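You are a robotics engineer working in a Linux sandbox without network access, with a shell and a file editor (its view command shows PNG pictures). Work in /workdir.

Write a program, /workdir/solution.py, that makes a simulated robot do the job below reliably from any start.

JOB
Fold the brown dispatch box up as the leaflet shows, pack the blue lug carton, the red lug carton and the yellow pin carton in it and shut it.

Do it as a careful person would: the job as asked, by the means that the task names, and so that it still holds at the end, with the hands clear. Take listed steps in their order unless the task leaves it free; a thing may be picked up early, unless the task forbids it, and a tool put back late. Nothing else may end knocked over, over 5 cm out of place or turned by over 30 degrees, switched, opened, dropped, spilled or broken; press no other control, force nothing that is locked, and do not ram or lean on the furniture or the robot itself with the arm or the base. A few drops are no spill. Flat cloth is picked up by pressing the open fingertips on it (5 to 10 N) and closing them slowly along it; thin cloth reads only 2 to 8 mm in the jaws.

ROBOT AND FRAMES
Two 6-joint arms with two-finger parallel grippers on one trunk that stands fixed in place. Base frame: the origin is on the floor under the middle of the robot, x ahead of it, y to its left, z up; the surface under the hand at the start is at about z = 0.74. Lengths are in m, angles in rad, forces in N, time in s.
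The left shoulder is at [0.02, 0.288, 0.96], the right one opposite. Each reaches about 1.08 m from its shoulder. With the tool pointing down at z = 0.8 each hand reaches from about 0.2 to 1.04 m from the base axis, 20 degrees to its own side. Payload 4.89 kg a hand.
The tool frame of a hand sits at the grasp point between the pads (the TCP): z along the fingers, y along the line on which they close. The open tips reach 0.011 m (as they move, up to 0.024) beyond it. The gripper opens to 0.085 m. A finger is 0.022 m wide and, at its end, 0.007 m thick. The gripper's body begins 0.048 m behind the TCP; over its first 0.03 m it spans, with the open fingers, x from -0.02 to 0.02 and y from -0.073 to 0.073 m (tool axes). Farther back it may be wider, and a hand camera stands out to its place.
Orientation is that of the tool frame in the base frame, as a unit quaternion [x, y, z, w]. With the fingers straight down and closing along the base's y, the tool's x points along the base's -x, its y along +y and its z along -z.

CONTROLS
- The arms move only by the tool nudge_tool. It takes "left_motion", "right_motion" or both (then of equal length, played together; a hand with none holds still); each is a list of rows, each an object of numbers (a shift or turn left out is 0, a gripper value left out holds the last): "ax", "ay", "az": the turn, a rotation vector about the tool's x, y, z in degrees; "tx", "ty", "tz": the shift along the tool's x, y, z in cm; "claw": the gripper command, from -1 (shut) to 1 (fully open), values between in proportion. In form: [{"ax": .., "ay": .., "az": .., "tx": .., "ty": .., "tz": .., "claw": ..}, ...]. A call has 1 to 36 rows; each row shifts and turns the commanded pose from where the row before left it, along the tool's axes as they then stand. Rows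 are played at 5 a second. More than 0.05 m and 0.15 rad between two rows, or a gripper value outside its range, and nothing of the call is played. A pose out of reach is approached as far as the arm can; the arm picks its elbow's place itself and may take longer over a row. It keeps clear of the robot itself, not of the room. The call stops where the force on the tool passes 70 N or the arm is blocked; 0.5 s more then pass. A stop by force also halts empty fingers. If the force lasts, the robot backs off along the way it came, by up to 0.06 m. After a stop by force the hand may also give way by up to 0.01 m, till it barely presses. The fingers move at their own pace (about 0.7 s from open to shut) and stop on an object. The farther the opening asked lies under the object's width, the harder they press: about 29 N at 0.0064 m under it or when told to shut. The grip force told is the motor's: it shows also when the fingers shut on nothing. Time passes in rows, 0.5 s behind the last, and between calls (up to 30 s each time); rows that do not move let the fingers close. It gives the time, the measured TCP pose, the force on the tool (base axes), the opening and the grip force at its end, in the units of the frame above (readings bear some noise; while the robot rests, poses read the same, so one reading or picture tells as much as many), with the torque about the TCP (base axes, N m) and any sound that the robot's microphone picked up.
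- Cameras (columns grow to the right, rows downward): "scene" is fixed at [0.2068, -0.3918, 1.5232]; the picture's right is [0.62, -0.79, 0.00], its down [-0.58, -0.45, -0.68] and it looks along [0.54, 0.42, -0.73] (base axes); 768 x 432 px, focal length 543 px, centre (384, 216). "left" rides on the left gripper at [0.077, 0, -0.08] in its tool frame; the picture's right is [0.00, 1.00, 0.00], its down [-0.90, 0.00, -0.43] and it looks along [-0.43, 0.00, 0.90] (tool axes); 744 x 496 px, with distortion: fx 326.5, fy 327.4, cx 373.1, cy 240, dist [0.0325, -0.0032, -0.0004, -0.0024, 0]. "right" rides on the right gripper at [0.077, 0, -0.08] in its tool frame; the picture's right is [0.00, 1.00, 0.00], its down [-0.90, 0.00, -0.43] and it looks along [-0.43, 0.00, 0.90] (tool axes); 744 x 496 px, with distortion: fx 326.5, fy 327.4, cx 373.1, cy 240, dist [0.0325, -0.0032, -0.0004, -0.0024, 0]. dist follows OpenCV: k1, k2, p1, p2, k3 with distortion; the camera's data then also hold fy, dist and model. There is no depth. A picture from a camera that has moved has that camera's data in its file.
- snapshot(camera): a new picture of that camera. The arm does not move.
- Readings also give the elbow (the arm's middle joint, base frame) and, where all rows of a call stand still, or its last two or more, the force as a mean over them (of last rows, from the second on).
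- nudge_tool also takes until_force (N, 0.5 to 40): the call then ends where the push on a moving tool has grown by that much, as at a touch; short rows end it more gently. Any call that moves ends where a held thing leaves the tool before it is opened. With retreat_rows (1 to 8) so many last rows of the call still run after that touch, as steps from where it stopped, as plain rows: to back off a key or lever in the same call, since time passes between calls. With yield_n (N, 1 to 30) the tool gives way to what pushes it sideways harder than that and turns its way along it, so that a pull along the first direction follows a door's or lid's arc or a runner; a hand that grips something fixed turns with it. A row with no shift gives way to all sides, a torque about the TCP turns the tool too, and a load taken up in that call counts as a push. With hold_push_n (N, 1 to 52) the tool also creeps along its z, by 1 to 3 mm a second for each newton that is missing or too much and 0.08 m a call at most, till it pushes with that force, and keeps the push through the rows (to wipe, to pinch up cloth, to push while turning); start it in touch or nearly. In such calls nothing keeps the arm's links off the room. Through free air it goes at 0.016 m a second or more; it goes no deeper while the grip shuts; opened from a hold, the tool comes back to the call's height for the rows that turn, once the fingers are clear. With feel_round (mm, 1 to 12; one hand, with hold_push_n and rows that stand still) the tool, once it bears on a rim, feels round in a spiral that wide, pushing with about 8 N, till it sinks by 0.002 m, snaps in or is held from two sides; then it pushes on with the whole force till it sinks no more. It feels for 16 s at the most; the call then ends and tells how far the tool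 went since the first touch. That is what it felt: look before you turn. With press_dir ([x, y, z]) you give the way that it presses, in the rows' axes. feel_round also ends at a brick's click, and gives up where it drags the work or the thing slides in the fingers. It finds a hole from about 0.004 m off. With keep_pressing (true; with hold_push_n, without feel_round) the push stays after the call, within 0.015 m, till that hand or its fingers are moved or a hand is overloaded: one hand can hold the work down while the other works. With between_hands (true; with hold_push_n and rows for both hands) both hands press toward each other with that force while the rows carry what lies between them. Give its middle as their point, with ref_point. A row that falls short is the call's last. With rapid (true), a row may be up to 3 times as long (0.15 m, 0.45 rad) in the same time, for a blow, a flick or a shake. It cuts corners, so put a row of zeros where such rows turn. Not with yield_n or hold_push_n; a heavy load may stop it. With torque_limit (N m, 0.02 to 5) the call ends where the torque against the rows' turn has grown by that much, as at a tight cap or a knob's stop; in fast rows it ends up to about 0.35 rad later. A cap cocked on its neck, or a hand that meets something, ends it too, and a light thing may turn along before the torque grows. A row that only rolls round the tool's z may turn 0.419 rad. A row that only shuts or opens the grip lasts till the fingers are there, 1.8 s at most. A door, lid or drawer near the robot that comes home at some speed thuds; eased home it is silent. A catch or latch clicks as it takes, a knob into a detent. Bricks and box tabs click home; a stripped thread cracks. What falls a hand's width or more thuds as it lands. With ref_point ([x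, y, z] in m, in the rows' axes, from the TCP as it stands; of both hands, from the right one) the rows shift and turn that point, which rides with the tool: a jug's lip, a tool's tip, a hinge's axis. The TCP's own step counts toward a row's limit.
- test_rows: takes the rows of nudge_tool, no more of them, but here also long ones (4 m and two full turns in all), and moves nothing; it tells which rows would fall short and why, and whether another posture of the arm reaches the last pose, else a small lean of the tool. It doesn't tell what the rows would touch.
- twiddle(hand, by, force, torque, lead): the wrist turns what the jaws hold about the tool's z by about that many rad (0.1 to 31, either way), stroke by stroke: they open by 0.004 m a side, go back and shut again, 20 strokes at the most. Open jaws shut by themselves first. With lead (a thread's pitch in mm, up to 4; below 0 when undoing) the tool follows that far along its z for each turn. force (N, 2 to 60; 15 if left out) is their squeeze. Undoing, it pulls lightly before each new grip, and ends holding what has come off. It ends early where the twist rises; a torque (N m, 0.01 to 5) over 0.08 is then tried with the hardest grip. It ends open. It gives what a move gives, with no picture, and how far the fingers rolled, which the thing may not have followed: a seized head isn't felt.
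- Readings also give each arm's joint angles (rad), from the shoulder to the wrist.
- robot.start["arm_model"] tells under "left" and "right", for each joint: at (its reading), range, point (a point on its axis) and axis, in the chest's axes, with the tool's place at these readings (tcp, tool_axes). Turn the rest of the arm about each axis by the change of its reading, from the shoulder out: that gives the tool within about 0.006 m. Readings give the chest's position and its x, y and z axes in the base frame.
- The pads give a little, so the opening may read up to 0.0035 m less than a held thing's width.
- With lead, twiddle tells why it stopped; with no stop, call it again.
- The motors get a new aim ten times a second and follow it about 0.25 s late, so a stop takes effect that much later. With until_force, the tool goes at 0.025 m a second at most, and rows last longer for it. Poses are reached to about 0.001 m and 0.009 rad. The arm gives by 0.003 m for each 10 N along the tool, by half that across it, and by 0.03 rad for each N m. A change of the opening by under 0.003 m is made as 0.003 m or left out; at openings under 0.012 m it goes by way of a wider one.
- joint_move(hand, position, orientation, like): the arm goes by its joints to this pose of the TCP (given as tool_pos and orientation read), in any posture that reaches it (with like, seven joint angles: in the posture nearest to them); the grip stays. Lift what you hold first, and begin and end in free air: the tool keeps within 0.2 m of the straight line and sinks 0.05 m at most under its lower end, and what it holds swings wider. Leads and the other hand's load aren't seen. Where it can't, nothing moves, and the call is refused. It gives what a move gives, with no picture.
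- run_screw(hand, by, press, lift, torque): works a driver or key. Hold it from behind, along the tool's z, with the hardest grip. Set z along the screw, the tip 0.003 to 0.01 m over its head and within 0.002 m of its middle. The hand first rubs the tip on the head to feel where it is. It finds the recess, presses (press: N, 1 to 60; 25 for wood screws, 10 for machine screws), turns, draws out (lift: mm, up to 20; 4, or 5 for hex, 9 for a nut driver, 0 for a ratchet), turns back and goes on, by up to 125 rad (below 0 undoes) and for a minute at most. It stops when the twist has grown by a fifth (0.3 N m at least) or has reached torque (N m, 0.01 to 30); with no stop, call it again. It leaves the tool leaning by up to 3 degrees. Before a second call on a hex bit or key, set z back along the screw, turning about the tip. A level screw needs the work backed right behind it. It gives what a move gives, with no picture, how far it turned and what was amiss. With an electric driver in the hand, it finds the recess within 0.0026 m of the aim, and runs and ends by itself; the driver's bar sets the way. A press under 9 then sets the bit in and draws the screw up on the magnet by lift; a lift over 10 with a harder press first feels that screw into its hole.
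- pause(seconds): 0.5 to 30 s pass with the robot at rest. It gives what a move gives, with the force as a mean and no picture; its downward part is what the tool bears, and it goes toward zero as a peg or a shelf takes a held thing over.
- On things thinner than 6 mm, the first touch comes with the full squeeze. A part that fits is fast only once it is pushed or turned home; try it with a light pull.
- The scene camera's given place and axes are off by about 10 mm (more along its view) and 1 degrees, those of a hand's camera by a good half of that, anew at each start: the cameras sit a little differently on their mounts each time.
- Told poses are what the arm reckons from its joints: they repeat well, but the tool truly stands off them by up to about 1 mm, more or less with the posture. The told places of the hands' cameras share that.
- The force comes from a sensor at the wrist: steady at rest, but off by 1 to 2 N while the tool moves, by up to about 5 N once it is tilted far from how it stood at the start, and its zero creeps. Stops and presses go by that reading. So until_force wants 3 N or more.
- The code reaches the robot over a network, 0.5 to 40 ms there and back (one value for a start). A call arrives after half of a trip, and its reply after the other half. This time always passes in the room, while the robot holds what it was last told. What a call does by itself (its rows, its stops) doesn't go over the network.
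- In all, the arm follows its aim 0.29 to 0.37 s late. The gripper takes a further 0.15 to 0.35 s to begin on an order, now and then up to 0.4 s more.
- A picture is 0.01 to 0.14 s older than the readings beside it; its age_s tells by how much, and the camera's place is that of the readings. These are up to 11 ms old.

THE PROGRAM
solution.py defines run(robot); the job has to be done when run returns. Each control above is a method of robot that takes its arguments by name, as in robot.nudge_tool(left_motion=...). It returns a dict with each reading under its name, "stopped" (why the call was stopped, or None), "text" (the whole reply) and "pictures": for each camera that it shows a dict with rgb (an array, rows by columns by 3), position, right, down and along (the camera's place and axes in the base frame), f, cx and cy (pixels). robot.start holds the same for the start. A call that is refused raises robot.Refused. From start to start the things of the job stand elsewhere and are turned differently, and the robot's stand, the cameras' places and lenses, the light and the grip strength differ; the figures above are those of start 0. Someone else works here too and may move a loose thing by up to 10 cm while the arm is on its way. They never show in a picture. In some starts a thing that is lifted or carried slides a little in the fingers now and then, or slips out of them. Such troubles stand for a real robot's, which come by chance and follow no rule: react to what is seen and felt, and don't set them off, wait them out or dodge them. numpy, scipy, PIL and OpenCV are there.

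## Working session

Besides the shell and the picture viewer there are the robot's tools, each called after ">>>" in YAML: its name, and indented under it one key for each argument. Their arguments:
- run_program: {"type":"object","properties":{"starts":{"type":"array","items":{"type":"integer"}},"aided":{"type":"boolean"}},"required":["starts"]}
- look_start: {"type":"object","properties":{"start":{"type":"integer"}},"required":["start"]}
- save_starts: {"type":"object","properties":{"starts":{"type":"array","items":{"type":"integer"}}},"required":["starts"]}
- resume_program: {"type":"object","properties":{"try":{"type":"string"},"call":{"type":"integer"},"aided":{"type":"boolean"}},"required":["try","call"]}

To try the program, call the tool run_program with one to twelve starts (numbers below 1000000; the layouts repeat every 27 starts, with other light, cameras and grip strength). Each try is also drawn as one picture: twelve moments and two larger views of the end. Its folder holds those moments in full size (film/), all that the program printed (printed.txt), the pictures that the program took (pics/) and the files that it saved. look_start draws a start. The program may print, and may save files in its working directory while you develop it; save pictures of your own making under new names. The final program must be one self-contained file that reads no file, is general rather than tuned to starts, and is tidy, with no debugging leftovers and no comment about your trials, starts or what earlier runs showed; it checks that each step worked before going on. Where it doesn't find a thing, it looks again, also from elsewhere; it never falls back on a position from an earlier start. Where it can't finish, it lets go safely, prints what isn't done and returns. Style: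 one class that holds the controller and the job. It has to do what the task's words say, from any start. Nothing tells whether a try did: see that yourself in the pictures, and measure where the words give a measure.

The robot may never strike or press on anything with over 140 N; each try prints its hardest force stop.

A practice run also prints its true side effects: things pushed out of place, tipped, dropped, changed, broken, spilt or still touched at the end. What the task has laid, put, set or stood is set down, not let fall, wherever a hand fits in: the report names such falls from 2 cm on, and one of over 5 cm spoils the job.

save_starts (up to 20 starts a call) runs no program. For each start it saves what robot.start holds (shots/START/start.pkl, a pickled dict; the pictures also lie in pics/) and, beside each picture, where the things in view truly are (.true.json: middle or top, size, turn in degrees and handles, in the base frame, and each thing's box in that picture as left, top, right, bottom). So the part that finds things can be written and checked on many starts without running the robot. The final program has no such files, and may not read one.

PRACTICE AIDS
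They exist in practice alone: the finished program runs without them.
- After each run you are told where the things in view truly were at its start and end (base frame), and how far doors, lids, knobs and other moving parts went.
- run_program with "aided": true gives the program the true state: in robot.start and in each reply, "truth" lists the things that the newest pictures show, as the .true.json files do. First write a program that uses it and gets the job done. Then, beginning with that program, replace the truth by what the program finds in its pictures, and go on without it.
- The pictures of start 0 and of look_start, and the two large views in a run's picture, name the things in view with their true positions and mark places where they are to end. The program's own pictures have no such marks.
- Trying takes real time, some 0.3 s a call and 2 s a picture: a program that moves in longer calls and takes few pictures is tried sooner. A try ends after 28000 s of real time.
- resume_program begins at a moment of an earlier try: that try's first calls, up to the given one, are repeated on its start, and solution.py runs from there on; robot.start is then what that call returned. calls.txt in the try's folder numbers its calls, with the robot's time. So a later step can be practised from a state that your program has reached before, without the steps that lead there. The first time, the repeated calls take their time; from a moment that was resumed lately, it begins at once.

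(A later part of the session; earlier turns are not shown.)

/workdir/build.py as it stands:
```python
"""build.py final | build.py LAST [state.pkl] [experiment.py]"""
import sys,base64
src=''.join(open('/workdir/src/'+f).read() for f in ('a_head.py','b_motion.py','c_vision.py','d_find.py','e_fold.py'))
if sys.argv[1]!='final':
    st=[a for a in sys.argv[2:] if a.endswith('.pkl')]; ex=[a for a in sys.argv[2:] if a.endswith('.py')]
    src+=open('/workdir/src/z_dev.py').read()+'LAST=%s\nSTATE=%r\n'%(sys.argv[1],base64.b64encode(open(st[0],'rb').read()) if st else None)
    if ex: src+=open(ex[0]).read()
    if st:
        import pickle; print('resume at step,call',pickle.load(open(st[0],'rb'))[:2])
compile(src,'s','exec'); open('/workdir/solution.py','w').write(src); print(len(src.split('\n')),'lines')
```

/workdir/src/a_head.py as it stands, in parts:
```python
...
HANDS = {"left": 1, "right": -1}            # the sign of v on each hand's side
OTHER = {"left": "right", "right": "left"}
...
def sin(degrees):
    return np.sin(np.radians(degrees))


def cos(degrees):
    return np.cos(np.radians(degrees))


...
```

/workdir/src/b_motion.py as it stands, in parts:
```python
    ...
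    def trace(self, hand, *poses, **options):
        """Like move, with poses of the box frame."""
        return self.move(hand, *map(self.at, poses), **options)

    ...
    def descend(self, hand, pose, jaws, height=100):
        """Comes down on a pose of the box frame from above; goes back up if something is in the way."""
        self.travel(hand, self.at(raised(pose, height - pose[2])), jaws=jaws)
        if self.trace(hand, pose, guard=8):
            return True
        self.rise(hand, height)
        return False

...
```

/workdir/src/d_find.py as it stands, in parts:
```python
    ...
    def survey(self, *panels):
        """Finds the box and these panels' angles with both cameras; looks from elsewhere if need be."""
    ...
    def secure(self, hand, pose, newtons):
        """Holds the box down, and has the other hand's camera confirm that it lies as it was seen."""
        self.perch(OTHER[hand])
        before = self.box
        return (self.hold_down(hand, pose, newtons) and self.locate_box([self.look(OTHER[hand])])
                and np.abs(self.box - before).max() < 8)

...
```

>>> run_program:
  starts: [3,20,10]
  aided: true

```text
start 3: the program ran to its end; ended at 300 s after 164 calls; force stops 0; side effects: none; picture: runs/034_start3/film.png
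truly, at the start (base frame, m): brown dispatch box middle [0.712, -0.073, 0.741], turned -90.0 degrees; blue lug carton middle [0.682, -0.273, 0.752], turned 37.0 degrees; brown dispatch box inside top [0.713, -0.073, 0.743], turned -90.0 degrees; red lug carton middle [0.811, -0.304, 0.752], turned 52.0 degrees; yellow pin carton middle [0.78, 0.176, 0.752], turned -3.0 degrees; brown dispatch box right front ear middle [0.613, -0.193, 0.741], turned to -0.0 degrees (shut 90.0, open 0.0); brown dispatch box right side middle [0.713, -0.193, 0.741], turned to 0.0 degrees (shut 90.0, open 0.0); brown dispatch box left front ear middle [0.612, 0.045, 0.741], turned to -0.0 degrees (shut 90.0, open 0.0); brown dispatch box right back ear middle [0.809, -0.192, 0.741], turned to 0.0 degrees (shut 90.0, open 0.0); brown dispatch box left side middle [0.711, 0.046, 0.741], turned to 0.0 degrees (shut 90.0, open 0.0); brown dispatch box front wall middle [0.615, -0.074, 0.741], turned to -0.0 degrees (shut 90.0, open 0.0); brown dispatch box wall top middle [0.589, -0.074, 0.741], turned to -0.0 degrees (shut 90.0, open 0.0); brown dispatch box inner wall middle [0.564, -0.075, 0.741], turned to -0.0 degrees (shut 90.0, open 0.0); brown dispatch box left back ear middle [0.807, 0.046, 0.741], turned to 0.0 degrees (shut 90.0, open 0.0); brown dispatch box right lid wing middle [0.904, -0.181, 0.741], turned to 0.0 degrees (shut 90.0, open 0.0); brown dispatch box back wall middle [0.808, -0.073, 0.741], turned to -0.0 degrees (shut 90.0, open 0.0)
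truly, at the end (base frame, m): brown dispatch box middle [0.685, -0.04, 0.742], turned -90.0 degrees; blue lug carton middle [0.662, -0.308, 0.752], turned 36.0 degrees; brown dispatch box inside top [0.686, -0.04, 0.743], turned -90.0 degrees; red lug carton middle [0.763, -0.336, 0.752], turned 52.0 degrees; yellow pin carton middle [0.78, 0.176, 0.752], turned -3.0 degrees; brown dispatch box left side middle [0.685, 0.056, 0.764], turned to 93.2 degrees (shut 90.0, open 0.0); brown dispatch box right side middle [0.685, -0.136, 0.764], turned to 90.0 degrees (shut 90.0, open 0.0); brown dispatch box left back ear middle [0.776, 0.071, 0.765], turned to -36.5 degrees (shut 90.0, open 0.0); brown dispatch box right back ear middle [0.776, -0.152, 0.764], turned to -37.0 degrees (shut 90.0, open 0.0); brown dispatch box left front ear middle [0.591, 0.072, 0.765], turned to -36.4 degrees (shut 90.0, open 0.0); brown dispatch box right front ear middle [0.591, -0.153, 0.764], turned to -37.0 degrees (shut 90.0, open 0.0); brown dispatch box back wall middle [0.782, -0.04, 0.742], turned to -0.1 degrees (shut 90.0, open 0.0); brown dispatch box front wall middle [0.588, -0.04, 0.742], turned to 0.1 degrees (shut 90.0, open 0.0); brown dispatch box left lid wing middle [0.876, 0.069, 0.742], turned to 0.0 degrees (shut 90.0, open 0.0); brown dispatch box right lid wing middle [0.876, -0.149, 0.742], turned to 0.0 degrees (shut 90.0, open 0.0); brown dispatch box wall top middle [0.562, -0.04, 0.742], turned to -0.0 degrees (shut 90.0, open 0.0)
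truly, parts that move: brown dispatch box right front ear turns from 90 (shut) to 0 (open) degrees: -0 at the start, -66.6 to 0.1 on the way, -37 at the end; brown dispatch box right side turns from 90 (shut) to 0 (open) degrees: 0 at the start, 0 to 156.9 on the way, 90 at the end; brown dispatch box left front ear turns from 90 (shut) to 0 (open) degrees: -0 at the start, -65.6 to -0 on the way, -36.4 at the end; brown dispatch box right back ear turns from 90 (shut) to 0 (open) degrees: 0 at the start, -66.5 to 0.1 on the way, -37 at the end; brown dispatch box left side turns from 90 (shut) to 0 (open) degrees: 0 at the start, 0 to 156.6 on the way, 93.2 at the end; brown dispatch box front wall turns from 90 (shut) to 0 (open) degrees: -0 at the start, -0 to 0.1 on the way, 0.1 at the end; brown dispatch box wall top turns from 90 (shut) to 0 (open) degrees: -0 at the start, -0 to -0 on the way, -0 at the end; brown dispatch box inner wall turns from 90 (shut) to 0 (open) degrees: -0 at the start, -0 to -0 on the way, -0 at the end
The box is folded, packed and shut.

start 20: the program ran to its end; ended at 336 s after 181 calls; force stops 0; side effects: none; picture: runs/034_start20/film.png
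truly, at the start (base frame, m): brown dispatch box middle [0.575, -0.178, 0.741], turned -94.0 degrees; blue lug carton middle [0.574, -0.388, 0.752], turned 43.0 degrees; brown dispatch box inside top [0.576, -0.179, 0.743], turned -94.0 degrees; red lug carton middle [0.687, -0.363, 0.752], turned -51.0 degrees; yellow pin carton middle [0.652, 0.124, 0.752], turned -89.0 degrees; brown dispatch box left side middle [0.583, -0.06, 0.741], turned to 0.0 degrees (shut 90.0, open 0.0); brown dispatch box left front ear middle [0.484, -0.053, 0.741], turned to -0.0 degrees (shut 90.0, open 0.0); brown dispatch box left back ear middle [0.679, -0.067, 0.741], turned to 0.0 degrees (shut 90.0, open 0.0); brown dispatch box right front ear middle [0.467, -0.29, 0.741], turned to -0.0 degrees (shut 90.0, open 0.0); brown dispatch box right side middle [0.566, -0.297, 0.741], turned to 0.0 degrees (shut 90.0, open 0.0); brown dispatch box right back ear middle [0.662, -0.304, 0.741], turned to 0.0 degrees (shut 90.0, open 0.0); brown dispatch box front wall middle [0.478, -0.172, 0.741], turned to -0.0 degrees (shut 90.0, open 0.0); brown dispatch box wall top middle [0.452, -0.17, 0.741], turned to -0.0 degrees (shut 90.0, open 0.0); brown dispatch box left lid wing middle [0.773, -0.083, 0.741], turned to 0.0 degrees (shut 90.0, open 0.0); brown dispatch box inner wall middle [0.427, -0.168, 0.741], turned to -0.0 degrees (shut 90.0, open 0.0); brown dispatch box back wall middle [0.671, -0.185, 0.741], turned to -0.0 degrees (shut 90.0, open 0.0)
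truly, at the end (base frame, m): brown dispatch box middle [0.585, -0.041, 0.742], turned -90.0 degrees; blue lug carton middle [0.566, -0.409, 0.752], turned 43.0 degrees; brown dispatch box inside top [0.587, -0.041, 0.743], turned -90.0 degrees; red lug carton middle [0.669, -0.416, 0.752], turned -51.0 degrees; yellow pin carton middle [0.65, 0.192, 0.752], turned -89.0 degrees; brown dispatch box left side middle [0.586, 0.055, 0.764], turned to 92.0 degrees (shut 90.0, open 0.0); brown dispatch box right side middle [0.585, -0.137, 0.764], turned to 90.6 degrees (shut 90.0, open 0.0); brown dispatch box right back ear middle [0.676, -0.153, 0.764], turned to -36.6 degrees (shut 90.0, open 0.0); brown dispatch box left back ear middle [0.678, 0.068, 0.764], turned to -33.9 degrees (shut 90.0, open 0.0); brown dispatch box left front ear middle [0.492, 0.072, 0.765], turned to -33.9 degrees (shut 90.0, open 0.0); brown dispatch box right front ear middle [0.491, -0.153, 0.764], turned to -36.5 degrees (shut 90.0, open 0.0); brown dispatch box back wall middle [0.682, -0.041, 0.742], turned to -0.0 degrees (shut 90.0, open 0.0); brown dispatch box front wall middle [0.489, -0.04, 0.742], turned to 0.0 degrees (shut 90.0, open 0.0); brown dispatch box right lid wing middle [0.776, -0.151, 0.742], turned to 0.0 degrees (shut 90.0, open 0.0); brown dispatch box left lid wing middle [0.777, 0.067, 0.742], turned to 0.0 degrees (shut 90.0, open 0.0); brown dispatch box wall top middle [0.463, -0.04, 0.742], turned to -0.0 degrees (shut 90.0, open 0.0)
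truly, parts that move: brown dispatch box left side turns from 90 (shut) to 0 (open) degrees: 0 at the start, 0 to 155.4 on the way, 92 at the end; brown dispatch box left front ear turns from 90 (shut) to 0 (open) degrees: -0 at the start, -61.9 to -0 on the way, -33.9 at the end; brown dispatch box left back ear turns from 90 (shut) to 0 (open) degrees: 0 at the start, -61.9 to 0 on the way, -33.9 at the end; brown dispatch box right front ear turns from 90 (shut) to 0 (open) degrees: -0 at the start, -65.9 to 0.1 on the way, -36.5 at the end; brown dispatch box right side turns from 90 (shut) to 0 (open) degrees: 0 at the start, 0 to 156.7 on the way, 90.6 at the end; brown dispatch box right back ear turns from 90 (shut) to 0 (open) degrees: 0 at the start, -65.9 to 0.1 on the way, -36.6 at the end; brown dispatch box front wall turns from 90 (shut) to 0 (open) degrees: -0 at the start, -0 to 0.1 on the way, 0 at the end; brown dispatch box wall top turns from 90 (shut) to 0 (open) degrees: -0 at the start, -0 to -0 on the way, -0 at the end
The box is folded, packed and shut.

start 10: the program ran to its end; ended at 323 s after 175 calls; force stops 0; side effects: none; picture: runs/034_start10/film.png
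truly, at the start (base frame, m): brown dispatch box middle [0.732, 0.013, 0.741], turned -75.0 degrees; blue lug carton middle [0.753, -0.189, 0.752], turned -100.0 degrees; brown dispatch box inside top [0.734, 0.013, 0.743], turned -75.0 degrees; red lug carton middle [0.909, -0.132, 0.752], turned 166.0 degrees; yellow pin carton middle [0.807, 0.341, 0.752], turned -91.0 degrees; brown dispatch box right front ear middle [0.667, -0.128, 0.741], turned to -0.0 degrees (shut 90.0, open 0.0); brown dispatch box right side middle [0.763, -0.102, 0.741], turned to 0.0 degrees (shut 90.0, open 0.0); brown dispatch box left side middle [0.702, 0.128, 0.741], turned to 0.0 degrees (shut 90.0, open 0.0); brown dispatch box left front ear middle [0.606, 0.103, 0.741], turned to -0.0 degrees (shut 90.0, open 0.0); brown dispatch box left back ear middle [0.795, 0.152, 0.741], turned to 0.0 degrees (shut 90.0, open 0.0); brown dispatch box right back ear middle [0.856, -0.077, 0.741], turned to 0.0 degrees (shut 90.0, open 0.0); brown dispatch box wall top middle [0.614, -0.018, 0.741], turned to -0.0 degrees (shut 90.0, open 0.0); brown dispatch box inner wall middle [0.589, -0.025, 0.741], turned to -0.0 degrees (shut 90.0, open 0.0); brown dispatch box front wall middle [0.639, -0.012, 0.741], turned to -0.0 degrees (shut 90.0, open 0.0); brown dispatch box left lid wing middle [0.889, 0.167, 0.741], turned to 0.0 degrees (shut 90.0, open 0.0); brown dispatch box back wall middle [0.826, 0.038, 0.741], turned to -0.0 degrees (shut 90.0, open 0.0)
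truly, at the end (base frame, m): brown dispatch box middle [0.735, 0.009, 0.742], turned -90.0 degrees; brown dispatch box inside top [0.736, 0.009, 0.743], turned -90.0 degrees; yellow pin carton middle [0.807, 0.341, 0.752], turned -91.0 degrees; brown dispatch box left side middle [0.734, 0.105, 0.764], turned to 92.5 degrees (shut 90.0, open 0.0); brown dispatch box right side middle [0.735, -0.087, 0.764], turned to 89.9 degrees (shut 90.0, open 0.0); brown dispatch box left back ear middle [0.826, 0.12, 0.765], turned to -34.2 degrees (shut 90.0, open 0.0); brown dispatch box right back ear middle [0.828, -0.1, 0.764], turned to -31.4 degrees (shut 90.0, open 0.0); brown dispatch box left front ear middle [0.64, 0.121, 0.765], turned to -34.1 degrees (shut 90.0, open 0.0); brown dispatch box right front ear middle [0.64, -0.102, 0.764], turned to -31.4 degrees (shut 90.0, open 0.0); brown dispatch box back wall middle [0.832, 0.01, 0.742], turned to -0.1 degrees (shut 90.0, open 0.0); brown dispatch box front wall middle [0.638, 0.009, 0.742], turned to 0.1 degrees (shut 90.0, open 0.0); brown dispatch box left lid wing middle [0.925, 0.119, 0.742], turned to 0.0 degrees (shut 90.0, open 0.0); brown dispatch box right lid wing middle [0.926, -0.099, 0.742], turned to 0.0 degrees (shut 90.0, open 0.0); brown dispatch box wall top middle [0.612, 0.009, 0.742], turned to -0.0 degrees (shut 90.0, open 0.0); brown dispatch box lid middle [0.923, 0.01, 0.742], turned to 0.1 degrees (shut 90.0, open 0.0); brown dispatch box inner wall middle [0.587, 0.009, 0.742], turned to -0.0 degrees (shut 90.0, open 0.0)
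truly, parts that move: brown dispatch box right front ear turns from 90 (shut) to 0 (open) degrees: -0 at the start, -58.2 to 0.1 on the way, -31.4 at the end; brown dispatch box right side turns from 90 (shut) to 0 (open) degrees: 0 at the start, 0 to 154.3 on the way, 89.9 at the end; brown dispatch box left side turns from 90 (shut) to 0 (open) degrees: 0 at the start, 0 to 155.6 on the way, 92.5 at the end; brown dispatch box left front ear turns from 90 (shut) to 0 (open) degrees: -0 at the start, -62.3 to -0 on the way, -34.1 at the end; brown dispatch box left back ear turns from 90 (shut) to 0 (open) degrees: 0 at the start, -62.3 to 0 on the way, -34.2 at the end; brown dispatch box right back ear turns from 90 (shut) to 0 (open) degrees: 0 at the start, -58.2 to 0.1 on the way, -31.4 at the end; brown dispatch box wall top turns from 90 (shut) to 0 (open) degrees: -0 at the start, -0 to -0 on the way, -0 at the end; brown dispatch box inner wall turns from 90 (shut) to 0 (open) degrees: -0 at the start, -0 to -0 on the way, -0 at the end
The box is folded, packed and shut.
```

```bash
cd /workdir; ./lg 034 '^( box| cal| edge| carton|STEP|UNF|END)|>>' | grep -v "touch"; head -5 runs/034_start3/calls.txt; ls runs/034_start3
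```

```text
== 034_start10
STEP 0 finding the blank call 0 t 0.0
 cal 0 0.99 [732.3   8.7  15.1] err [ 0.3 -4.3  0.1] {'left': array([-5.2,  1.6, -2.4, -0.2,  0.1, -0.2]), 'right': array([ 5.2, -2.3,  3.9, -0.2, -0.7, -0. ])} {'left': 740.0, 'right': 740.0}
 cal 36 0.98 [732.2  13.   14.8] err [ 0.2 -0.  -0.2] {'left': array([-0.4,  4.6, -2.7, -0.3,  0.1, -0.6]), 'right': array([ 9.3, -4.1,  3.4, -0.2, -0.6, -0.4])} {'left': np.float64(739.7004701222319), 'right':
 edge True 596.1938452962868
STEP 1 making room call 36 t 66.3
 carton 40 blue True [ 753.  -188.6  170.3] uv [ -31.2 -200.2] err [0.  0.4 0.3] (0.752, 0)
 carton 40 red True [ 909.7 -131.7   75.8] uv [ 134.8 -185.2] err [ 0.7  0.3 -0.2] (0.752, 0)
 carton 40 yellow True [807.  339.6 178.6] uv [155.5 296.8] err [-0.  -1.4 -0.4] (0.752, 0)
 carton 46 blue True [ 753.  -189.   170.3] uv [ -31.4 -200.6] err [-0.  -0.   0.3] (0.752, 0)
 carton 53 blue True [ 847.5 -210.1  173.9] uv [  54.7 -245.1] err [ 0.5 -0.1 -0.1] (0.752, 0)
 carton 56 blue True [ 848.  -209.9  174.4] uv [  55.2 -245.1] err [1.  0.1 0.4] (0.752, 0)
 carton 68 blue True [ 771.8 -244.2  174.3] uv [ -27.2 -258.8] err [-0.2 -0.2  0.3] (0.752, 0)
 carton 68 red True [ 909.7 -132.    75.9] uv [ 134.7 -185.5] err [ 0.7 -0.  -0.1] (0.752, 0)
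 carton 68 yellow True [807.  339.5 178.6] uv [155.5 296.6] err [ 0.  -1.5 -0.4] (0.752, 0)
 carton 76 red True [ 908.7 -131.7   76.2] uv [ 133.8 -184.9] err [-0.3  0.3  0.2] (0.752, 0)
 carton 88 blue True [ 772.  -243.7  174.4] uv [ -26.9 -258.4] err [0.  0.3 0.4] (0.752, 0)
 carton 88 red True [ 812.5 -327.4   75.8] uv [  -9.1 -349.7] err [ 0.5  0.6 -0.2] (0.752, 0)
 carton 88 yellow True [807.  339.5 178.5] uv [155.5 296.7] err [-0.  -1.5 -0.5] (0.752, 0)
STEP 2 folding up the sides call 88 t 137.6
 box 92 2 True [0.98] [732.1  13.   14.8]  err [ 0.1  0.  -0.2] {} | 
 box 99 1 True [0.98] [732.1  12.9  14.8]  err [ 0.1 -0.1 -0.2] {} | 
 box 115 2 True [0.98] [732.9  10.8  14.8]  err [-0.1 -0.2 -0.2] {'LS': 0, 'LFE': 1, 'LBE': 0} | 
 box 122 1 True [0.98] [732.8  10.8  14.9]  err [-0.2 -0.2 -0.1] {} | 
 box 138 2 True [0.97] [733.8   8.5  14.7]  err [-0.2  0.5 -0.3] {'LS': 94, 'LFE': -33, 'LBE': -34} | LBE=-34 LFE=-34 LS=93
 box 146 1 True [0.98] [734.1   8.8  14.7]  err [ 0.1  0.8 -0.3] {} | LBE=-34 LFE=-34 LS=93
 box 162 2 True [0.97] [733.9   9.5  14.9]  err [-0.1  0.5 -0.1] {'RS': 94, 'RFE': -32, 'RBE': -33} | LBE=-34 LFE=-34 LS=93 RBE=-31 RFE=-31 RS=92
STEP 3 bringing the blank to the table's edge call 162 t 301.1
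 box 173 2 True [0.97] [734.5   9.9   0.1]  err [-0.5  0.9  0.1] {} | LBE=-34 LFE=-34 LS=92 RBE=-31 RFE=-31 RS=90
END 175 t 322.9 LBE=-34 LFE=-34 LS=92 RBE=-31 RFE=-31 RS=90
== 034_start20
STEP 0 finding the blank call 0 t 0.0
 cal 0 0.96 [ 567.7 -174.7   -4.2] err [-7.3  3.3 -0.2] {'left': array([-4.3, -3. ,  6. ,  0.3,  0.1, -0.3]), 'right': array([ 4.3, -1.7,  4. , -0.3,  0.2,  0.5])} {'left': 740.0, 'right': 740.0}
 cal 36 0.96 [ 574.5 -177.5   -3.9] err [-0.5  0.5  0.1] {'left': array([-8.5,  0.4,  8.3,  0.6, -0.2, -0. ]), 'right': array([1.3, 0.4, 7.8, 0.1, 0.3, 0.4])} {'left': np.float64(740.0004701904271), 'right': np
 edge True 445.45883123305
STEP 1 making room call 36 t 66.9
 carton 40 blue True [ 573.8 -387.1  133.2] uv [  13.8 -209.1] err [-0.2  0.9  0.2] (0.752, 0)
 carton 40 red True [ 687.2 -361.4   39. ] uv [ 125.1 -175.7] err [0.2 1.6 0. ] (0.752, 0)
 carton 40 yellow True [651.3 124.7   1.3] uv [ 55.9 306.8] err [-0.7  0.7  0.3] (0.752, 0)
 carton 46 yellow True [652.6 124.9   1.5] uv [ 57.1 307.1] err [0.6 0.9 0.5] (0.752, 0)
 carton 58 blue True [ 573.8 -386.9  133.1] uv [  13.7 -208.9] err [-0.2  1.1  0.1] (0.752, 0)
 carton 58 red True [ 687.1 -361.3   39. ] uv [ 125.  -175.6] err [0.1 1.7 0. ] (0.752, 0)
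 carton 58 yellow True [648.9 193.2   1.3] uv [ 48.8 375. ] err [-1.1  1.2  0.3] (0.752, 0)
 carton 64 blue True [ 572.9 -388.1  133.1] uv [  12.9 -210.2] err [-1.1 -0.1  0.1] (0.752, 0)
 carton 76 blue True [ 565.9 -408.1  133.3] uv [   7.3 -230.6] err [-0.1  0.9  0.3] (0.752, 0)
 carton 76 red True [ 687.1 -361.2   39.1] uv [ 125.  -175.5] err [0.1 1.8 0.1] (0.752, 0)
 carton 76 yellow True [648.9 193.3   1.3] uv [ 48.8 375. ] err [-1.1  1.3  0.3] (0.752, 0)
 carton 84 red True [ 687.  -362.3   39.1] uv [ 125.  -176.6] err [0.  0.7 0.1] (0.752, 0)
 carton 96 blue True [ 565.9 -407.9  133.3] uv [   7.2 -230.5] err [-0.1  1.1  0.3] (0.752, 0)
 carton 96 red True [ 669.4 -414.9   38.8] uv [ 111.  -230.3] err [ 0.4  1.1 -0.2] (0.752, 0)
 carton 96 yellow True [648.9 193.2   1.3] uv [ 48.8 375. ] err [-1.1  1.2  0.3] (0.752, 0)
STEP 2 folding up the sides call 96 t 150.1
 box 100 2 True [0.97] [ 574.3 -177.4   -3.9]  err [-0.7  0.6  0.1] {} | 
 box 106 1 True [0.98] [ 574.3 -177.8   -3.9]  err [-0.7  0.2  0.1] {} | 
 box 122 2 True [0.96] [ 574.6 -179.7   -4. ]  err [-0.4  1.3 -0. ] {'LS': 93, 'LFE': -33, 'LBE': -33} | LBE=-34 LFE=-34 LS=93
 box 129 1 True [0.97] [ 574.8 -179.6   -4. ]  err [-0.2  1.4 -0. ] {} | LBE=-34 LFE=-34 LS=93
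 box 145 2 True [0.97] [ 575.3 -176.2   -4.1]  err [-0.7  0.8 -0.1] {'RS': 0, 'RFE': 0, 'RBE': 0} | LBE=-34 LFE=-34 LS=92
 box 152 1 True [0.97] [ 575.6 -176.2   -4.1]  err [-0.4  0.8 -0.1] {} | LBE=-34 LFE=-34 LS=92
 box 168 2 True [0.97] [ 576.1 -173.5   -4.2]  err [-0.9  1.5 -0.2] {'RS': 96, 'RFE': -38, 'RBE': -38} | LBE=-34 LFE=-34 LS=92 RBE=-37 RFE=-36 RS=93
STEP 3 bringing the blank to the table's edge call 168 t 311.2
 box 179 2 True [0.97] [584.9 -39.6  -0.4]  err [-0.1  1.4 -0.4] {} | LBE=-34 LFE=-34 LS=92 RBE=-37 RFE=-36 RS=91
END 181 t 335.7 LBE=-34 LFE=-34 LS=92 RBE=-37 RFE=-36 RS=91
== 034_start3
STEP 0 finding the blank call 0 t 0.0
 cal 0 0.98 [712.5 -75.    0.3] err [ 0.5 -2.   0.3] {'left': array([ 1.7,  0.4,  1.8,  0.1, -0.4, -0.3]), 'right': array([-1.7, -1.5,  0.6, -0.1,  0.1,  0.3])} {'left': 740.0, 'right': 740.0}
 cal 36 0.95 [711.1 -73.6   0.5] err [-0.9 -0.6  0.5] {'left': array([ 2.6, -0.8,  0.3,  0. , -0.6, -0.2]), 'right': array([-0.8, -0.6, -1.4, -0.3,  0.1,  0.5])} {'left': np.float64(739.8002350679346), 'right':
 edge True 545.0579997165354
STEP 1 making room call 36 t 65.7
 carton 40 blue True [ 680.5 -272.1  127. ] uv [ -32.4 -198.2] err [-1.5  0.9  0. ] (0.752, 0)
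 carton 40 red True [ 810.  -303.3  142.2] uv [  96.9 -230.6] err [-1.   0.7  0.2] (0.752, 0)
 carton 40 yellow True [779.1 174.7  86.9] uv [ 70.4 247.7] err [-0.9 -1.3 -0.1] (0.752, 0)
 carton 46 red True [ 809.2 -305.1  142.2] uv [  96.  -232.3] err [-1.8 -1.1  0.2] (0.752, 0)
 carton 58 blue True [ 680.5 -272.4  127.1] uv [ -32.4 -198.5] err [-1.5  0.6  0.1] (0.752, 0)
 carton 58 red True [ 761.9 -335.7  142.1] uv [  48.5 -262.6] err [-1.1  0.3  0.1] (0.752, 0)
 carton 58 yellow True [779.1 174.8  86.9] uv [ 70.3 247.8] err [-0.9 -1.2 -0.1] (0.752, 0)
 carton 66 blue True [ 679.8 -273.5  126.6] uv [ -33.1 -199.5] err [-2.2 -0.5 -0.4] (0.752, 0)
 carton 78 blue True [ 660.5 -308.8  126.3] uv [ -52.7 -234.7] err [-1.5 -0.8  0.3] (0.752, 0)
 carton 78 red True [ 762.3 -335.8  142. ] uv [  48.8 -262.7] err [-0.7  0.2  0. ] (0.752, 0)
 carton 78 yellow True [779.2 175.   86.9] uv [ 70.4 248. ] err [-0.8 -1.  -0.1] (0.752, 0)
STEP 2 folding up the sides call 78 t 119.0
 box 82 2 True [0.98] [710.8 -73.7   0.5]  err [-1.2 -0.7  0.5] {} | 
 box 89 1 True [0.98] [710.7 -73.8   0.6]  err [-1.3 -0.8  0.6] {} | 
 box 105 2 True [0.97] [711.2 -75.5   0.6]  err [-0.8 -0.5  0.6] {'LS': 1, 'LFE': 1, 'LBE': 0} | 
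 box 112 1 True [0.97] [711.  -75.5   0.6]  err [-1.  -0.5  0.6] {} | 
 box 128 2 True [0.97] [711.5 -75.9   0.4]  err [-0.5  0.1  0.4] {'LS': 94, 'LFE': -36, 'LBE': -36} | LBE=-36 LFE=-36 LS=93
 box 135 1 True [0.97] [711.8 -75.7   0.4]  err [-0.2  0.3  0.4] {} | LBE=-36 LFE=-36 LS=93
 box 151 2 True [0.96] [711.8 -75.3   0.5]  err [-1.2 -0.3  0.5] {'RS': 96, 'RFE': -38, 'RBE': -38} | LBE=-36 LFE=-36 LS=93 RBE=-37 RFE=-37 RS=94
STEP 3 bringing the blank to the table's edge call 151 t 278.9
 box 162 2 True [0.97] [684.  -39.3  -0. ]  err [-1.   0.7 -0. ] {} | LBE=-36 LFE=-36 LS=93 RBE=-37 RFE=-37 RS=90
END 164 t 299.7 LBE=-36 LFE=-36 LS=93 RBE=-37 RFE=-37 RS=90
1 3.9 s nudge_tool
2 3.9 s snapshot
3 7.4 s nudge_tool
4 7.5 s snapshot
5 10.5 s nudge_tool
calls.txt
film
film.png
log.txt
pics
printed.txt
solution.py
state0.pkl
state1.pkl
state2.pkl
state3.pkl
```

```bash
cd /workdir; W=190 ./lg 034_start10 '^  m' | sed -n '1,14p;24,40p;62,100p'
```

```text
== 034_start10
  m 1 l look_aside ok p [ 99.7 253.1 260.1] e [ 0.5  0.4  0.1 -0.1 -0.1 -0.1] F [ 0.1  0.3 -0.3] oF 0.2 w 85.2 0 
  m 3 r look_aside ok p [ -41.3 -268.4  259.9] e [-0.2  0.1 -0.1  0.1  0.2 -0.1] F [-0.9 -0.9 -0.5] oF -0.2 w 85.2 0 
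  m 5 l feel_table ok p [ 0.  39.5 99.9] e [ 0.2 -0.5 -0.1 -0.3  0.1 -0.1] F [-0.2  1.  -0.7] oF -0.2 w 0.0 20 
  m 6 l feel_table ok p [-0.1 40.5 18.2] e [-0.3  0.4  0.2  0.4 -0.  -0.1] F [-0.5  0.  -0.3] oF -0.1 w 0.0 20 
  m 7 l feel_table STOP p [-0.  41.2  2.7] e [0. 0. 0. 0. 0. 0.] F [-0.7  0.   0.6] oF -0.2 w 0.0 24 
  m 8 l find_blank ok p [ -0.4  41.6 119.7] e [-0.5  0.3 -0.3  0.   0.   0. ] F [-0.4  0.5 -0.4] oF -0.4 w 0.0 20 
  m 9 l find_blank ok p [-30.6  59.6 119.7] e [-0.5 -0.5 -0.3  0.1  0.1  0.1] F [ 0.2  0.1 -0.5] oF -0.1 w 85.2 0 
  m 11 l find_blank ok p [-30.6  59.6 139.7] e [-0.5 -0.5 -0.3  0.1  0.1  0.1] F [ 0.   0.1 -0.5] oF -0.2 w 85.2 0 
  m 12 l find_blank ok p [-59.9  49.7 139.2] e [ 0.2 -0.3 -0.8 -0.2 -0.1  0.1] F [ 0.2 -0.2 -0.7] oF -0.3 w 85.2 0 
  m 14 l find_blank ok p [-60.3  49.1 179.7] e [-0.  -1.  -0.3 -0.2 -0.1  0.1] F [-0.3  0.5 -1.3] oF -0.2 w 85.2 0 
  m 15 l find_blank ok p [ 29.4  39.9 249.6] e [-0.5 -0.3 -0.4  0.1 -0.2  0.4] F [-0.5  0.  -0.7] oF -0.4 w 85.2 0 
  m 17 l find_blank ok p [ 19.  110.  184.9] e [-1.  -0.3 -0.1 -0.3  0.   0.2] F [ 0.9  0.2 -1. ] oF -0.5 w 85.2 0 
  m 19 l look_aside ok p [ 97.4 253.1 259.9] e [-1.8 -0.3 -0.1 -0.2 -0.   0.4] F [ 0.3 -0.1 -0.8] oF -0.3 w 85.2 0 
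  m 33 r find_blank ok p [  20.4 -110.1  184.6] e [ 0.4 -0.  -0.4 -0.2 -0.1  0.2] F [-0.8  1.7  2.1] oF -1.1 w 85.2 0 
  m 35 r look_aside ok p [ -40.9 -269.   259.7] e [ 0.4 -0.4 -0.3 -0.1 -0.3  0.2] F [-0.7 -0.6 -0.2] oF -1.0 w 85.2 0 
  m 37 l look_aside ok p [ 97.7 253.6 259.9] e [-0.1  0.1 -0.1 -0.2 -0.   0. ] F [-0.7  0.3 -0.4] oF -0.5 w 85.2 0 
  m 39 r look_aside ok p [ -39.5 -269.3  259.2] e [ 0.4 -0.5 -0.8 -0.1 -0.3  0.2] F [-0.8 -0.4 -0.4] oF -0.3 w 85.2 0 
  m 41 r look_aside ok p [ -39.5 -269.3  259.2] e [ 0.4 -0.5 -0.8 -0.1 -0.3  0.2] F [-0.5 -0.5 -0.4] oF -0.4 w 85.2 0 
  m 43 r look_aside ok p [ -70.2 -384.9  258.9] e [ 0.2 -0.1 -1.1 -0.1 -0.3  0.2] F [-0.6 -0.8 -0.5] oF -0.6 w 85.2 0 
  m 45 r pick ok p [ -42.  -195.2  101.3] e [ 0.1  0.1 -0.7 -0.1 -0.1  0.2] F [-0.7  0.1 -0.2] oF -1.0 w 70.4 0 
  m 47 r pick ok p [ -42.3 -195.8   41.8] e [ 0.  -0.2 -0.2 -0.1 -0.1  0.2] F [-1.1  0.   0.3] oF -0.3 w 58.4 0 
  m 48 r pick ok p [ -42.3 -195.6   12.5] e [ 0.   0.   0.5 -0.1 -0.1 -0.3] F [-0.7  0.  -0.1] oF -0.5 w 58.4 0 
  m 49 r pick ok p [ -42.3 -195.8   12.7] e [ 0.1 -0.1  0.7  0.2  0.1 -0.3] F [-0.9 -0.3 -0.1] oF -0.5 w 39.2 0 
  m 50 r pick ok p [ -42.3 -195.8   12.7] e [ 0.1 -0.1  0.7  0.2  0.1 -0.3] F [-0.3 -0.4  0. ] oF -0.6 w 54.4 0 
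  m 51 r pick ok p [ -42.2 -195.7  110.1] e [ 0.1 -0.   0.1  0.2  0.1 -0.3] F [-0.8 -0.2 -0.5] oF -0.6 w 54.4 0 
  m 52 r pick ok p [ -41.8 -195.8  102.4] e [ 0.5 -0.   0.4  0.2  0.1 -0.3] F [-0.4  0.2  0.3] oF -0.5 w 70.4 0 
  m 54 r pick ok p [ -42.1 -195.8  109.5] e [-0.3  0.  -0.5  0.   0.   0. ] F [-0.9  0.1 -0.4] oF -0.3 w 70.4 0 
  m 55 r pick ok p [  44.1 -241.1  102. ] e [ 0.7 -0.1  0.  -0.1 -0.1  0.2] F [-0.8  0.   0. ] oF -0.9 w 70.4 0 
  m 57 r pick ok p [  43.4 -240.8   42.1] e [-0.6 -0.1  0.1 -0.  -0.1 -0.4] F [-0.8  0.1 -0.1] oF -1.4 w 58.4 0 
  m 58 r pick ok p [  43.6 -240.7   11.6] e [-0.4  0.1 -0.4 -0.  -0.1  0.2] F [-1.  -0.1 -0.2] oF -1.6 w 58.4 0 
  m 87 r look_aside ok p [ -40.8 -269.6  259.9] e [-0.8 -1.2 -0.1 -0.1 -0.6  0.2] F [-1.1 -0.9 -1. ] oF -0.7 w 85.2 0 
  m 89 l perch ok p [ 20.2 109.9 185.7] e [ 0.2 -0.   0.7  0.1 -0.2  0.1] F [ 0.5  0.8 -1.3] oF -1.0 w 0.0 27 
  m 90 r perch ok p [  18.9 -111.   185.6] e [-0.8 -1.3  0.6 -0.2 -0.1  0.1] F [-0.6  1.   1.3] oF -1.2 w 0.0 28 
  m 93 r hold_down ok p [  0.1 -39.5 100.8] e [-0.   0.5  0.8  0.  -0.3  0.2] F [-0.4  0.7  1.2] oF -1.1 w 0.0 27 
  m 94 r hold_down ok p [ -0.9 -39.9   9.6] e [-0.9 -0.1 -0.4 -0.1  0.2  0.2] F [-0.5  1.   1.3] oF -1.2 w 0.0 27 
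  m 95 r hold_down ok p [ -0.6 -40.8   5.4] e [-0.4 -0.9  1.6 -0.2  0.1  0.1] F [-1.6  0.1  5.6] oF -1.2 w 0.0 24 
  m 96 r hold_down ok p [ -0.6 -40.7   5.1] e [ 0.  -0.5  7.6 -0.2  0.1  0.1] F [-5.4 -0.6 17.2] oF -1.6 w 0.0 24 
  m 97 r hold_down ok p [ -0.6 -40.7   5. ] e [ 2.1  0.2 13.7 -0.7  0.2  0.2] F [-1.   0.8 27.4] oF -1.5 w 0.0 24 
  m 98 r hold_down ok p [ -0.6 -40.8   4.9] e [ 2.3  0.2 16.9 -0.7  0.1  0.2] F [-4.   1.8 33.4] oF -1.3 w 0.0 24 
  m 100 l crease ok p [ -0.3 158.5  99.2] e [-0.3 -0.1 -0.8 -0.4  0.3 -0. ] F [ 0.   0.2 -0.9] oF 35.4 w 0.0 27 
  m 101 l crease ok p [  0.1 158.4  10.2] e [ 0.1 -0.1  0.2  0.3  0.  -0. ] F [-0.4 -0.1 -1. ] oF 34.9 w 0.0 28 
  m 102 l crease ok p [ -0.1 157.3  -0.1] e [-0.  -0.2  1.4  0.3  0.  -0. ] F [-1.5 -0.7  2.4] oF 35.0 w 0.0 27 
  m 103 l crease ok p [  0.2 151.9   0.2] e [-2.   8.2  1.7  0.7 -1.1  0.1] F [-8.2 21.2  6.6] oF 35.1 w 0.0 24 
  m 104 l crease ok p [ -0.2 132.8  25. ] e [-0.3  0.4 -0.5  0.3  0.  -0. ] F [-0.1  0.6 -1. ] oF 34.9 w 0.0 28 
  m 105 l crease ok p [ -0.3 158.8  14.4] e [-0.3  0.1  0.6  0.3  0.  -0. ] F [-0.4  0.1 -0.5] oF 36.0 w 0.0 28 
  m 106 l crease ok p [ -0.1 156.5   0.3] e [ 0.  -0.5  0.3  0.3  0.  -0. ] F [-0.1  0.7 -0.7] oF 35.5 w 0.0 27 
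  m 107 l crease ok p [ 0.1 73.2 13.6] e [ 0.1  0.  -0.5  0.3  0.  -0. ] F [-0.1  0.3 -0.3] oF 35.5 w 0.0 27 
  m 109 l crease ok p [ -0.5 146.   29.6] e [-0.5 -0.  -0.4  0.3  0.  -0. ] F [-0.2  0.2 -1.4] oF 35.5 w 0.0 27 
  m 110 l perch ok p [  0.3 146.  109.6] e [ 0.2  0.2 -0.4  0.3  0.  -0. ] F [ 0.2  0.5 -1.1] oF 35.6 w 0.0 27 
  m 111 l perch ok p [ 20.5 109.4 184.7] e [ 0.6 -0.4 -0.3  0.1 -0.2  0.1] F [ 0.5  0.7 -1.5] oF 35.4 w 0.0 28 
  m 112 r perch ok p [ -3.9 -40.6 109.5] e [-0.8 -0.5 -0.5 -0.   0.4  0.1] F [-0.8  0.9  0.7] oF -0.3 w 0.0 27 
  m 113 r perch ok p [  19.9 -109.9  184.3] e [-0.1  0.1 -0.7 -0.   0.4 -0. ] F [-0.7  1.3  1. ] oF -0.5 w 0.0 27 
  m 116 r hold_down ok p [  0.1 -39.5  99.9] e [ 0.   0.5 -0.1  0.1 -0.4 -0.1] F [-0.4  0.7  1.2] oF -0.8 w 0.0 28 
  m 117 r hold_down ok p [ -0.1 -40.4  10.6] e [-0.  -0.4  0.6 -0.1  0.1  0.1] F [-0.7  0.8  0.6] oF -0.8 w 0.0 28 
  m 118 r hold_down ok p [ -0.  -40.5   5.6] e [ 0.1 -0.5  1.8 -0.1  0.1  0.1] F [-1.4  0.4  4.2] oF -0.6 w 0.0 24 
  m 119 r hold_down ok p [ -0.  -40.5   5.2] e [ 0.4 -0.3  7.7 -0.2 -0.   0.1] F [-5.4 -0.5 17.7] oF -0.6 w 0.0 24 
  m 120 r hold_down ok p [  0.  -40.6   5.1] e [ 2.4  0.2 13.8 -0.5 -0.1  0.1] F [-3.9  1.2 26.3] oF -0.8 w 0.0 24 
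  m 121 r hold_down ok p [ -0.4 -40.5   5.2] e [ 3.4 -0.  17.4 -0.9  0.1  0.1] F [-2.7  0.2 33.3] oF -0.6 w 0.0 24 
  m 123 l crease ok p [  0.6 158.4  99.9] e [ 0.6  0.  -0.1 -0.   0.2 -0.3] F [-0.1 -0.5 -0.5] oF 33.3 w 0.0 28 
  m 124 l crease ok p [  0.  158.3   9.8] e [ 0.1 -0.2 -0.2  0.1 -0.1  0.1] F [ 0.2  0.3 -0.1] oF 33.3 w 0.0 28 
  m 125 l crease ok p [ -0.1 158.    0.1] e [-0.2  0.4  1.6  0.  -0.2  0.1] F [0.5 0.9 2.3] oF 33.3 w 0.0 28 
  m 126 l crease ok p [ -0.1 151.7   0.1] e [-2.2  7.9  1.6  0.5 -1.2  0.1] F [-8.7 20.7  7.1] oF 32.7 w 0.0 24 
  m 127 l crease ok p [  0.1 139.8  28.6] e [-1.9  7.4  3.1  0.5 -1.1  0.2] F [-8.  19.8  9.5] oF 32.0 w 0.0 24 LS=39
  m 128 l crease ok p [ -0.3 158.5  13.9] e [-0.3  0.   0.1  0.2  0.   0.1] F [-0.2 -0.3 -0.8] oF 33.4 w 0.0 28 LS=14
  m 129 l crease ok p [  0.  157.2  -0.1] e [-0.1  0.5 -0.1  0.1 -0.1  0.1] F [ 0.   0.4 -0.8] oF 32.2 w 0.0 27 LS=14
  m 130 l crease ok p [-0.  76.6 20.1] e [-1.   3.6  6.   0.2 -0.5  0.1] F [-7.3 11.6 12.5] oF 31.8 w 0.0 24 LBE=-31 LFE=-31 LS=148
  m 132 l crease ok p [ -0.7 145.9  29.8] e [-0.8 -0.  -0.2  0.2  0.   0.1] F [ 0.  -0.3 -0.9] oF 32.4 w 0.0 27 LBE=-34 LFE=-34 LS=93
  m 133 l perch ok p [ -0.4 146.  109.4] e [-0.5  0.2 -0.6 -0.  -0.   0.1] F [-0.1 -0.1 -0.5] oF 32.3 w 0.0 27 LBE=-34 LFE=-34 LS=93
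  m 134 l perch ok p [ 19.9 110.3 185. ] e [-0.2  0.2  0.   0.2 -0.3  0.1] F [ 0.2  0.3 -1. ] oF 32.9 w 0.0 27 LBE=-34 LFE=-34 LS=93
```

```bash
cd /workdir; cat > x1.py <<'EOF'
def experiment(d):
    d.survey()
    for hand,g in HANDS.items():
        d.secure(OTHER[hand],(0,-40*g,6,0,-15*g,90*g),34)
        P=lambda a,sq,lo=0:(0,g*(96.5+11+(45-sq)*cos(a)),(45-sq)*sin(a)-lo,0,0,-90*g)
        d.descend(hand,P(0,-6,-10),0)
        d.trace(hand,P(0,-5,1.5),step=4); d.trace(hand,P(0,9,1.5),step=4,rest=1)
        for a,lo in ((0,0.5),(0,-0.5),(2,0),(4,0),(6,0),(9,0),(12,0),(16,0),(22,0),(30,0)):
            d.trace(hand,P(a,9,lo))
        d.trace(hand,P(30,-10)); d.survey(hand+' side')
EOF
python3 build.py 3 runs/034_start10/state2.pkl x1.py; ./lg 034 'crease' | awk '{print $2,$3,$0}' | grep -E "F \[[^]]*(1[5-9]|2[0-9])\.[0-9]" -A1 | cut -d' ' -f3- | cut -c1-170 | head -50
```

```text
resume at step,call (2, 88)
1105 lines
  m 103 l crease ok p [  0.2 151.9   0.2] e [-2.   8.2  1.7  0.7 -1.1  0.1] F [-8.2 21.2  6.6] oF 35.1 w 0.0 24 
  m 104 l crease ok p [ -0.2 132.8  25. ] e [-0.3  0.4 -0.5  0.3  0.  -0. ] F [-0.1  0.6 -1. ] oF 34.9 w 0.0 28 
--
  m 126 l crease ok p [ -0.1 151.7   0.1] e [-2.2  7.9  1.6  0.5 -1.2  0.1] F [-8.7 20.7  7.1] oF 32.7 w 0.0 24 
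  m 127 l crease ok p [  0.1 139.8  28.6] e [-1.9  7.4  3.1  0.5 -1.1  0.2] F [-8.  19.8  9.5] oF 32.0 w 0.0 24 LS=39
  m 128 l crease ok p [ -0.3 158.5  13.9] e [-0.3  0.   0.1  0.2  0.   0.1] F [-0.2 -0.3 -0.8] oF 33.4 w 0.0 28 LS=14
--
  m 150 r crease ok p [   0.7 -152.7    0.1] e [ 3.  -8.7  1.6 -0.4  1.  -0.2] F [  2.5 -19.6   3.1] oF 30.7 w 0.0 24 LBE=-34 LFE=-34 LS=93
  m 151 r crease ok p [   0.8 -141.3   30.6] e [ 2.8 -7.7  5.1 -0.4  0.9 -0.1] F [  1.9 -18.4   9.8] oF 30.3 w 0.0 24 LBE=-34 LFE=-34 LS=93 RS=42
  m 152 r crease ok p [  -0.1 -159.5   14.8] e [-0.1 -0.1  1.  -0.2 -0.   0.1] F [-1.7  0.2 -0.1] oF 31.3 w 0.0 27 LBE=-34 LFE=-34 LS=93 RS=16
--
  m 110 l crease ok p [  1.2 151.6   0.4] e [ 1.7  8.   1.9 -0.  -1.   0.2] F [-0.4 22.9  8.2] oF 34.7 w 0.0 21 
  m 111 l crease ok p [  1.5 139.7  29. ] e [ 2.   7.6  3.5  0.  -1.1 -0.1] F [-0.8 21.5 10.6] oF 34.3 w 0.0 21 LS=39
  m 112 l crease ok p [  0.8 158.8  14.1] e [ 0.8  0.5  0.3 -0.  -0.  -0.3] F [0.6 0.  0.2] oF 35.0 w 0.0 24 LS=14
--
  m 133 r crease ok p [   0.6 -151.7    0.4] e [-0.  -8.2  1.9  0.2  1.6 -0.1] F [ -4.5 -25.3   4.9] oF 33.6 w 0.0 21 LBE=-34 LFE=-34 LS=93
  m 134 r crease ok p [  -0.1 -131.7   25.4] e [-0.1  0.4 -0.1  0.2  0.3  0. ] F [-0.4 -0.5 -0.5] oF 34.7 w 0.0 26 LBE=-34 LFE=-34 LS=92
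--
  m 156 r crease ok p [   0.3 -153.     0.2] e [-0.4 -9.5  1.7 -0.   1.2 -0.7] F [ -4.  -26.9   7.1] oF 33.7 w 0.0 22 LBE=-34 LFE=-34 LS=92
  m 157 r crease ok p [   0.5 -140.6   28.9] e [ 0.  -7.1  3.4 -0.   0.9 -0.5] F [ -3.4 -20.9  10. ] oF 34.2 w 0.0 21 LBE=-34 LFE=-34 LS=92 RS=40
  m 158 r crease ok p [   0.2 -159.2   13.6] e [ 0.2  0.5 -0.2 -0.2 -0.3 -0.4] F [ 0.  -0.7 -0.7] oF 33.9 w 0.0 25 LBE=-34 LFE=-34 LS=92 RS=15
--
  m 160 r crease ok p [  0.3 -77.5  19.9] e [ 0.1 -3.2  5.8 -0.1  0.2 -0.4] F [ -5.9 -12.2  15.4] oF 33.7 w 0.0 21 LBE=-34 LFE=-34 LS=92 RBE=-33 RFE=-33 RS=149
  m 162 r crease ok p [   0.6 -146.8   29.4] e [ 0.6  0.2 -0.6 -0.1 -0.2 -0.4] F [ 0.  -0.8 -0.1] oF 33.7 w 0.0 25 LBE=-34 LFE=-34 LS=92 RBE=-37 RFE=-36 RS=93
--
  m 93 l crease ok p [  0.3 152.4   0.5] e [ 0.2  8.9  2.   0.1 -1.2 -0.2] F [-2.2 21.3  4.6] oF 33.0 w 0.0 27 
  m 94 l crease ok p [ -0.3 133.5  25.8] e [-0.3  0.6  0.3  0.1 -0.2 -0.2] F [-0.2 -0.3 -0.9] oF 33.0 w 0.0 29 
--
  m 116 l crease ok p [  0.9 152.4   0.4] e [ 0.8  8.9  1.9  0.3 -1.2  0.4] F [-3.4 20.6  4.6] oF 35.1 w 0.0 27 
  m 117 l crease ok p [  1.3 140.   30.3] e [ 1.3  7.3  4.8  0.2 -1.   0.2] F [-2.  16.6  8.6] oF 35.0 w 0.0 30 LS=45
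  m 118 l crease ok p [  0.1 159.6  13.8] e [ 0.1  0.6 -0.   0.  -0.2  0.2] F [ 0.   0.1 -0.5] oF 35.5 w 0.0 30 LS=20
--
  m 139 r crease ok p [  -0.2 -152.8    0.3] e [-0.1 -9.3  1.8 -0.   1.6 -0.2] F [ -0.4 -22.9   5.7] oF 32.6 w 0.0 27 LBE=-36 LFE=-36 LS=93
  m 140 r crease ok p [  -0. -142.   30.] e [ 0.  -8.7  4.6  0.1  1.4 -0.2] F [ -3.5 -21.6  12.5] oF 31.7 w 0.0 27 LBE=-36 LFE=-36 LS=93 RS=41
  m 141 r crease ok p [  -0.  -160.1   14.2] e [-0.  -0.6  0.4 -0.   0.3 -0.1] F [0.7 0.7 1.4] oF 32.9 w 0.0 26 LBE=-36 LFE=-36 LS=93 RS=16
--
  m 143 r crease ok p [ -0.4 -79.   20.3] e [-0.4 -5.   6.3  0.1  0.9 -0.1] F [ -5.1 -13.   15.4] oF 32.1 w 0.0 27 LBE=-36 LFE=-36 LS=93 RBE=-33 RFE=-33 RS=149
  m 145 r crease ok p [  -0.8 -147.2   29.3] e [-0.8 -0.4 -0.7 -0.   0.3 -0.1] F [-0.1 -0.9  0.3] oF 32.8 w 0.0 26 LBE=-36 LFE=-36 LS=93 RBE=-37 RFE=-37 RS=94
```

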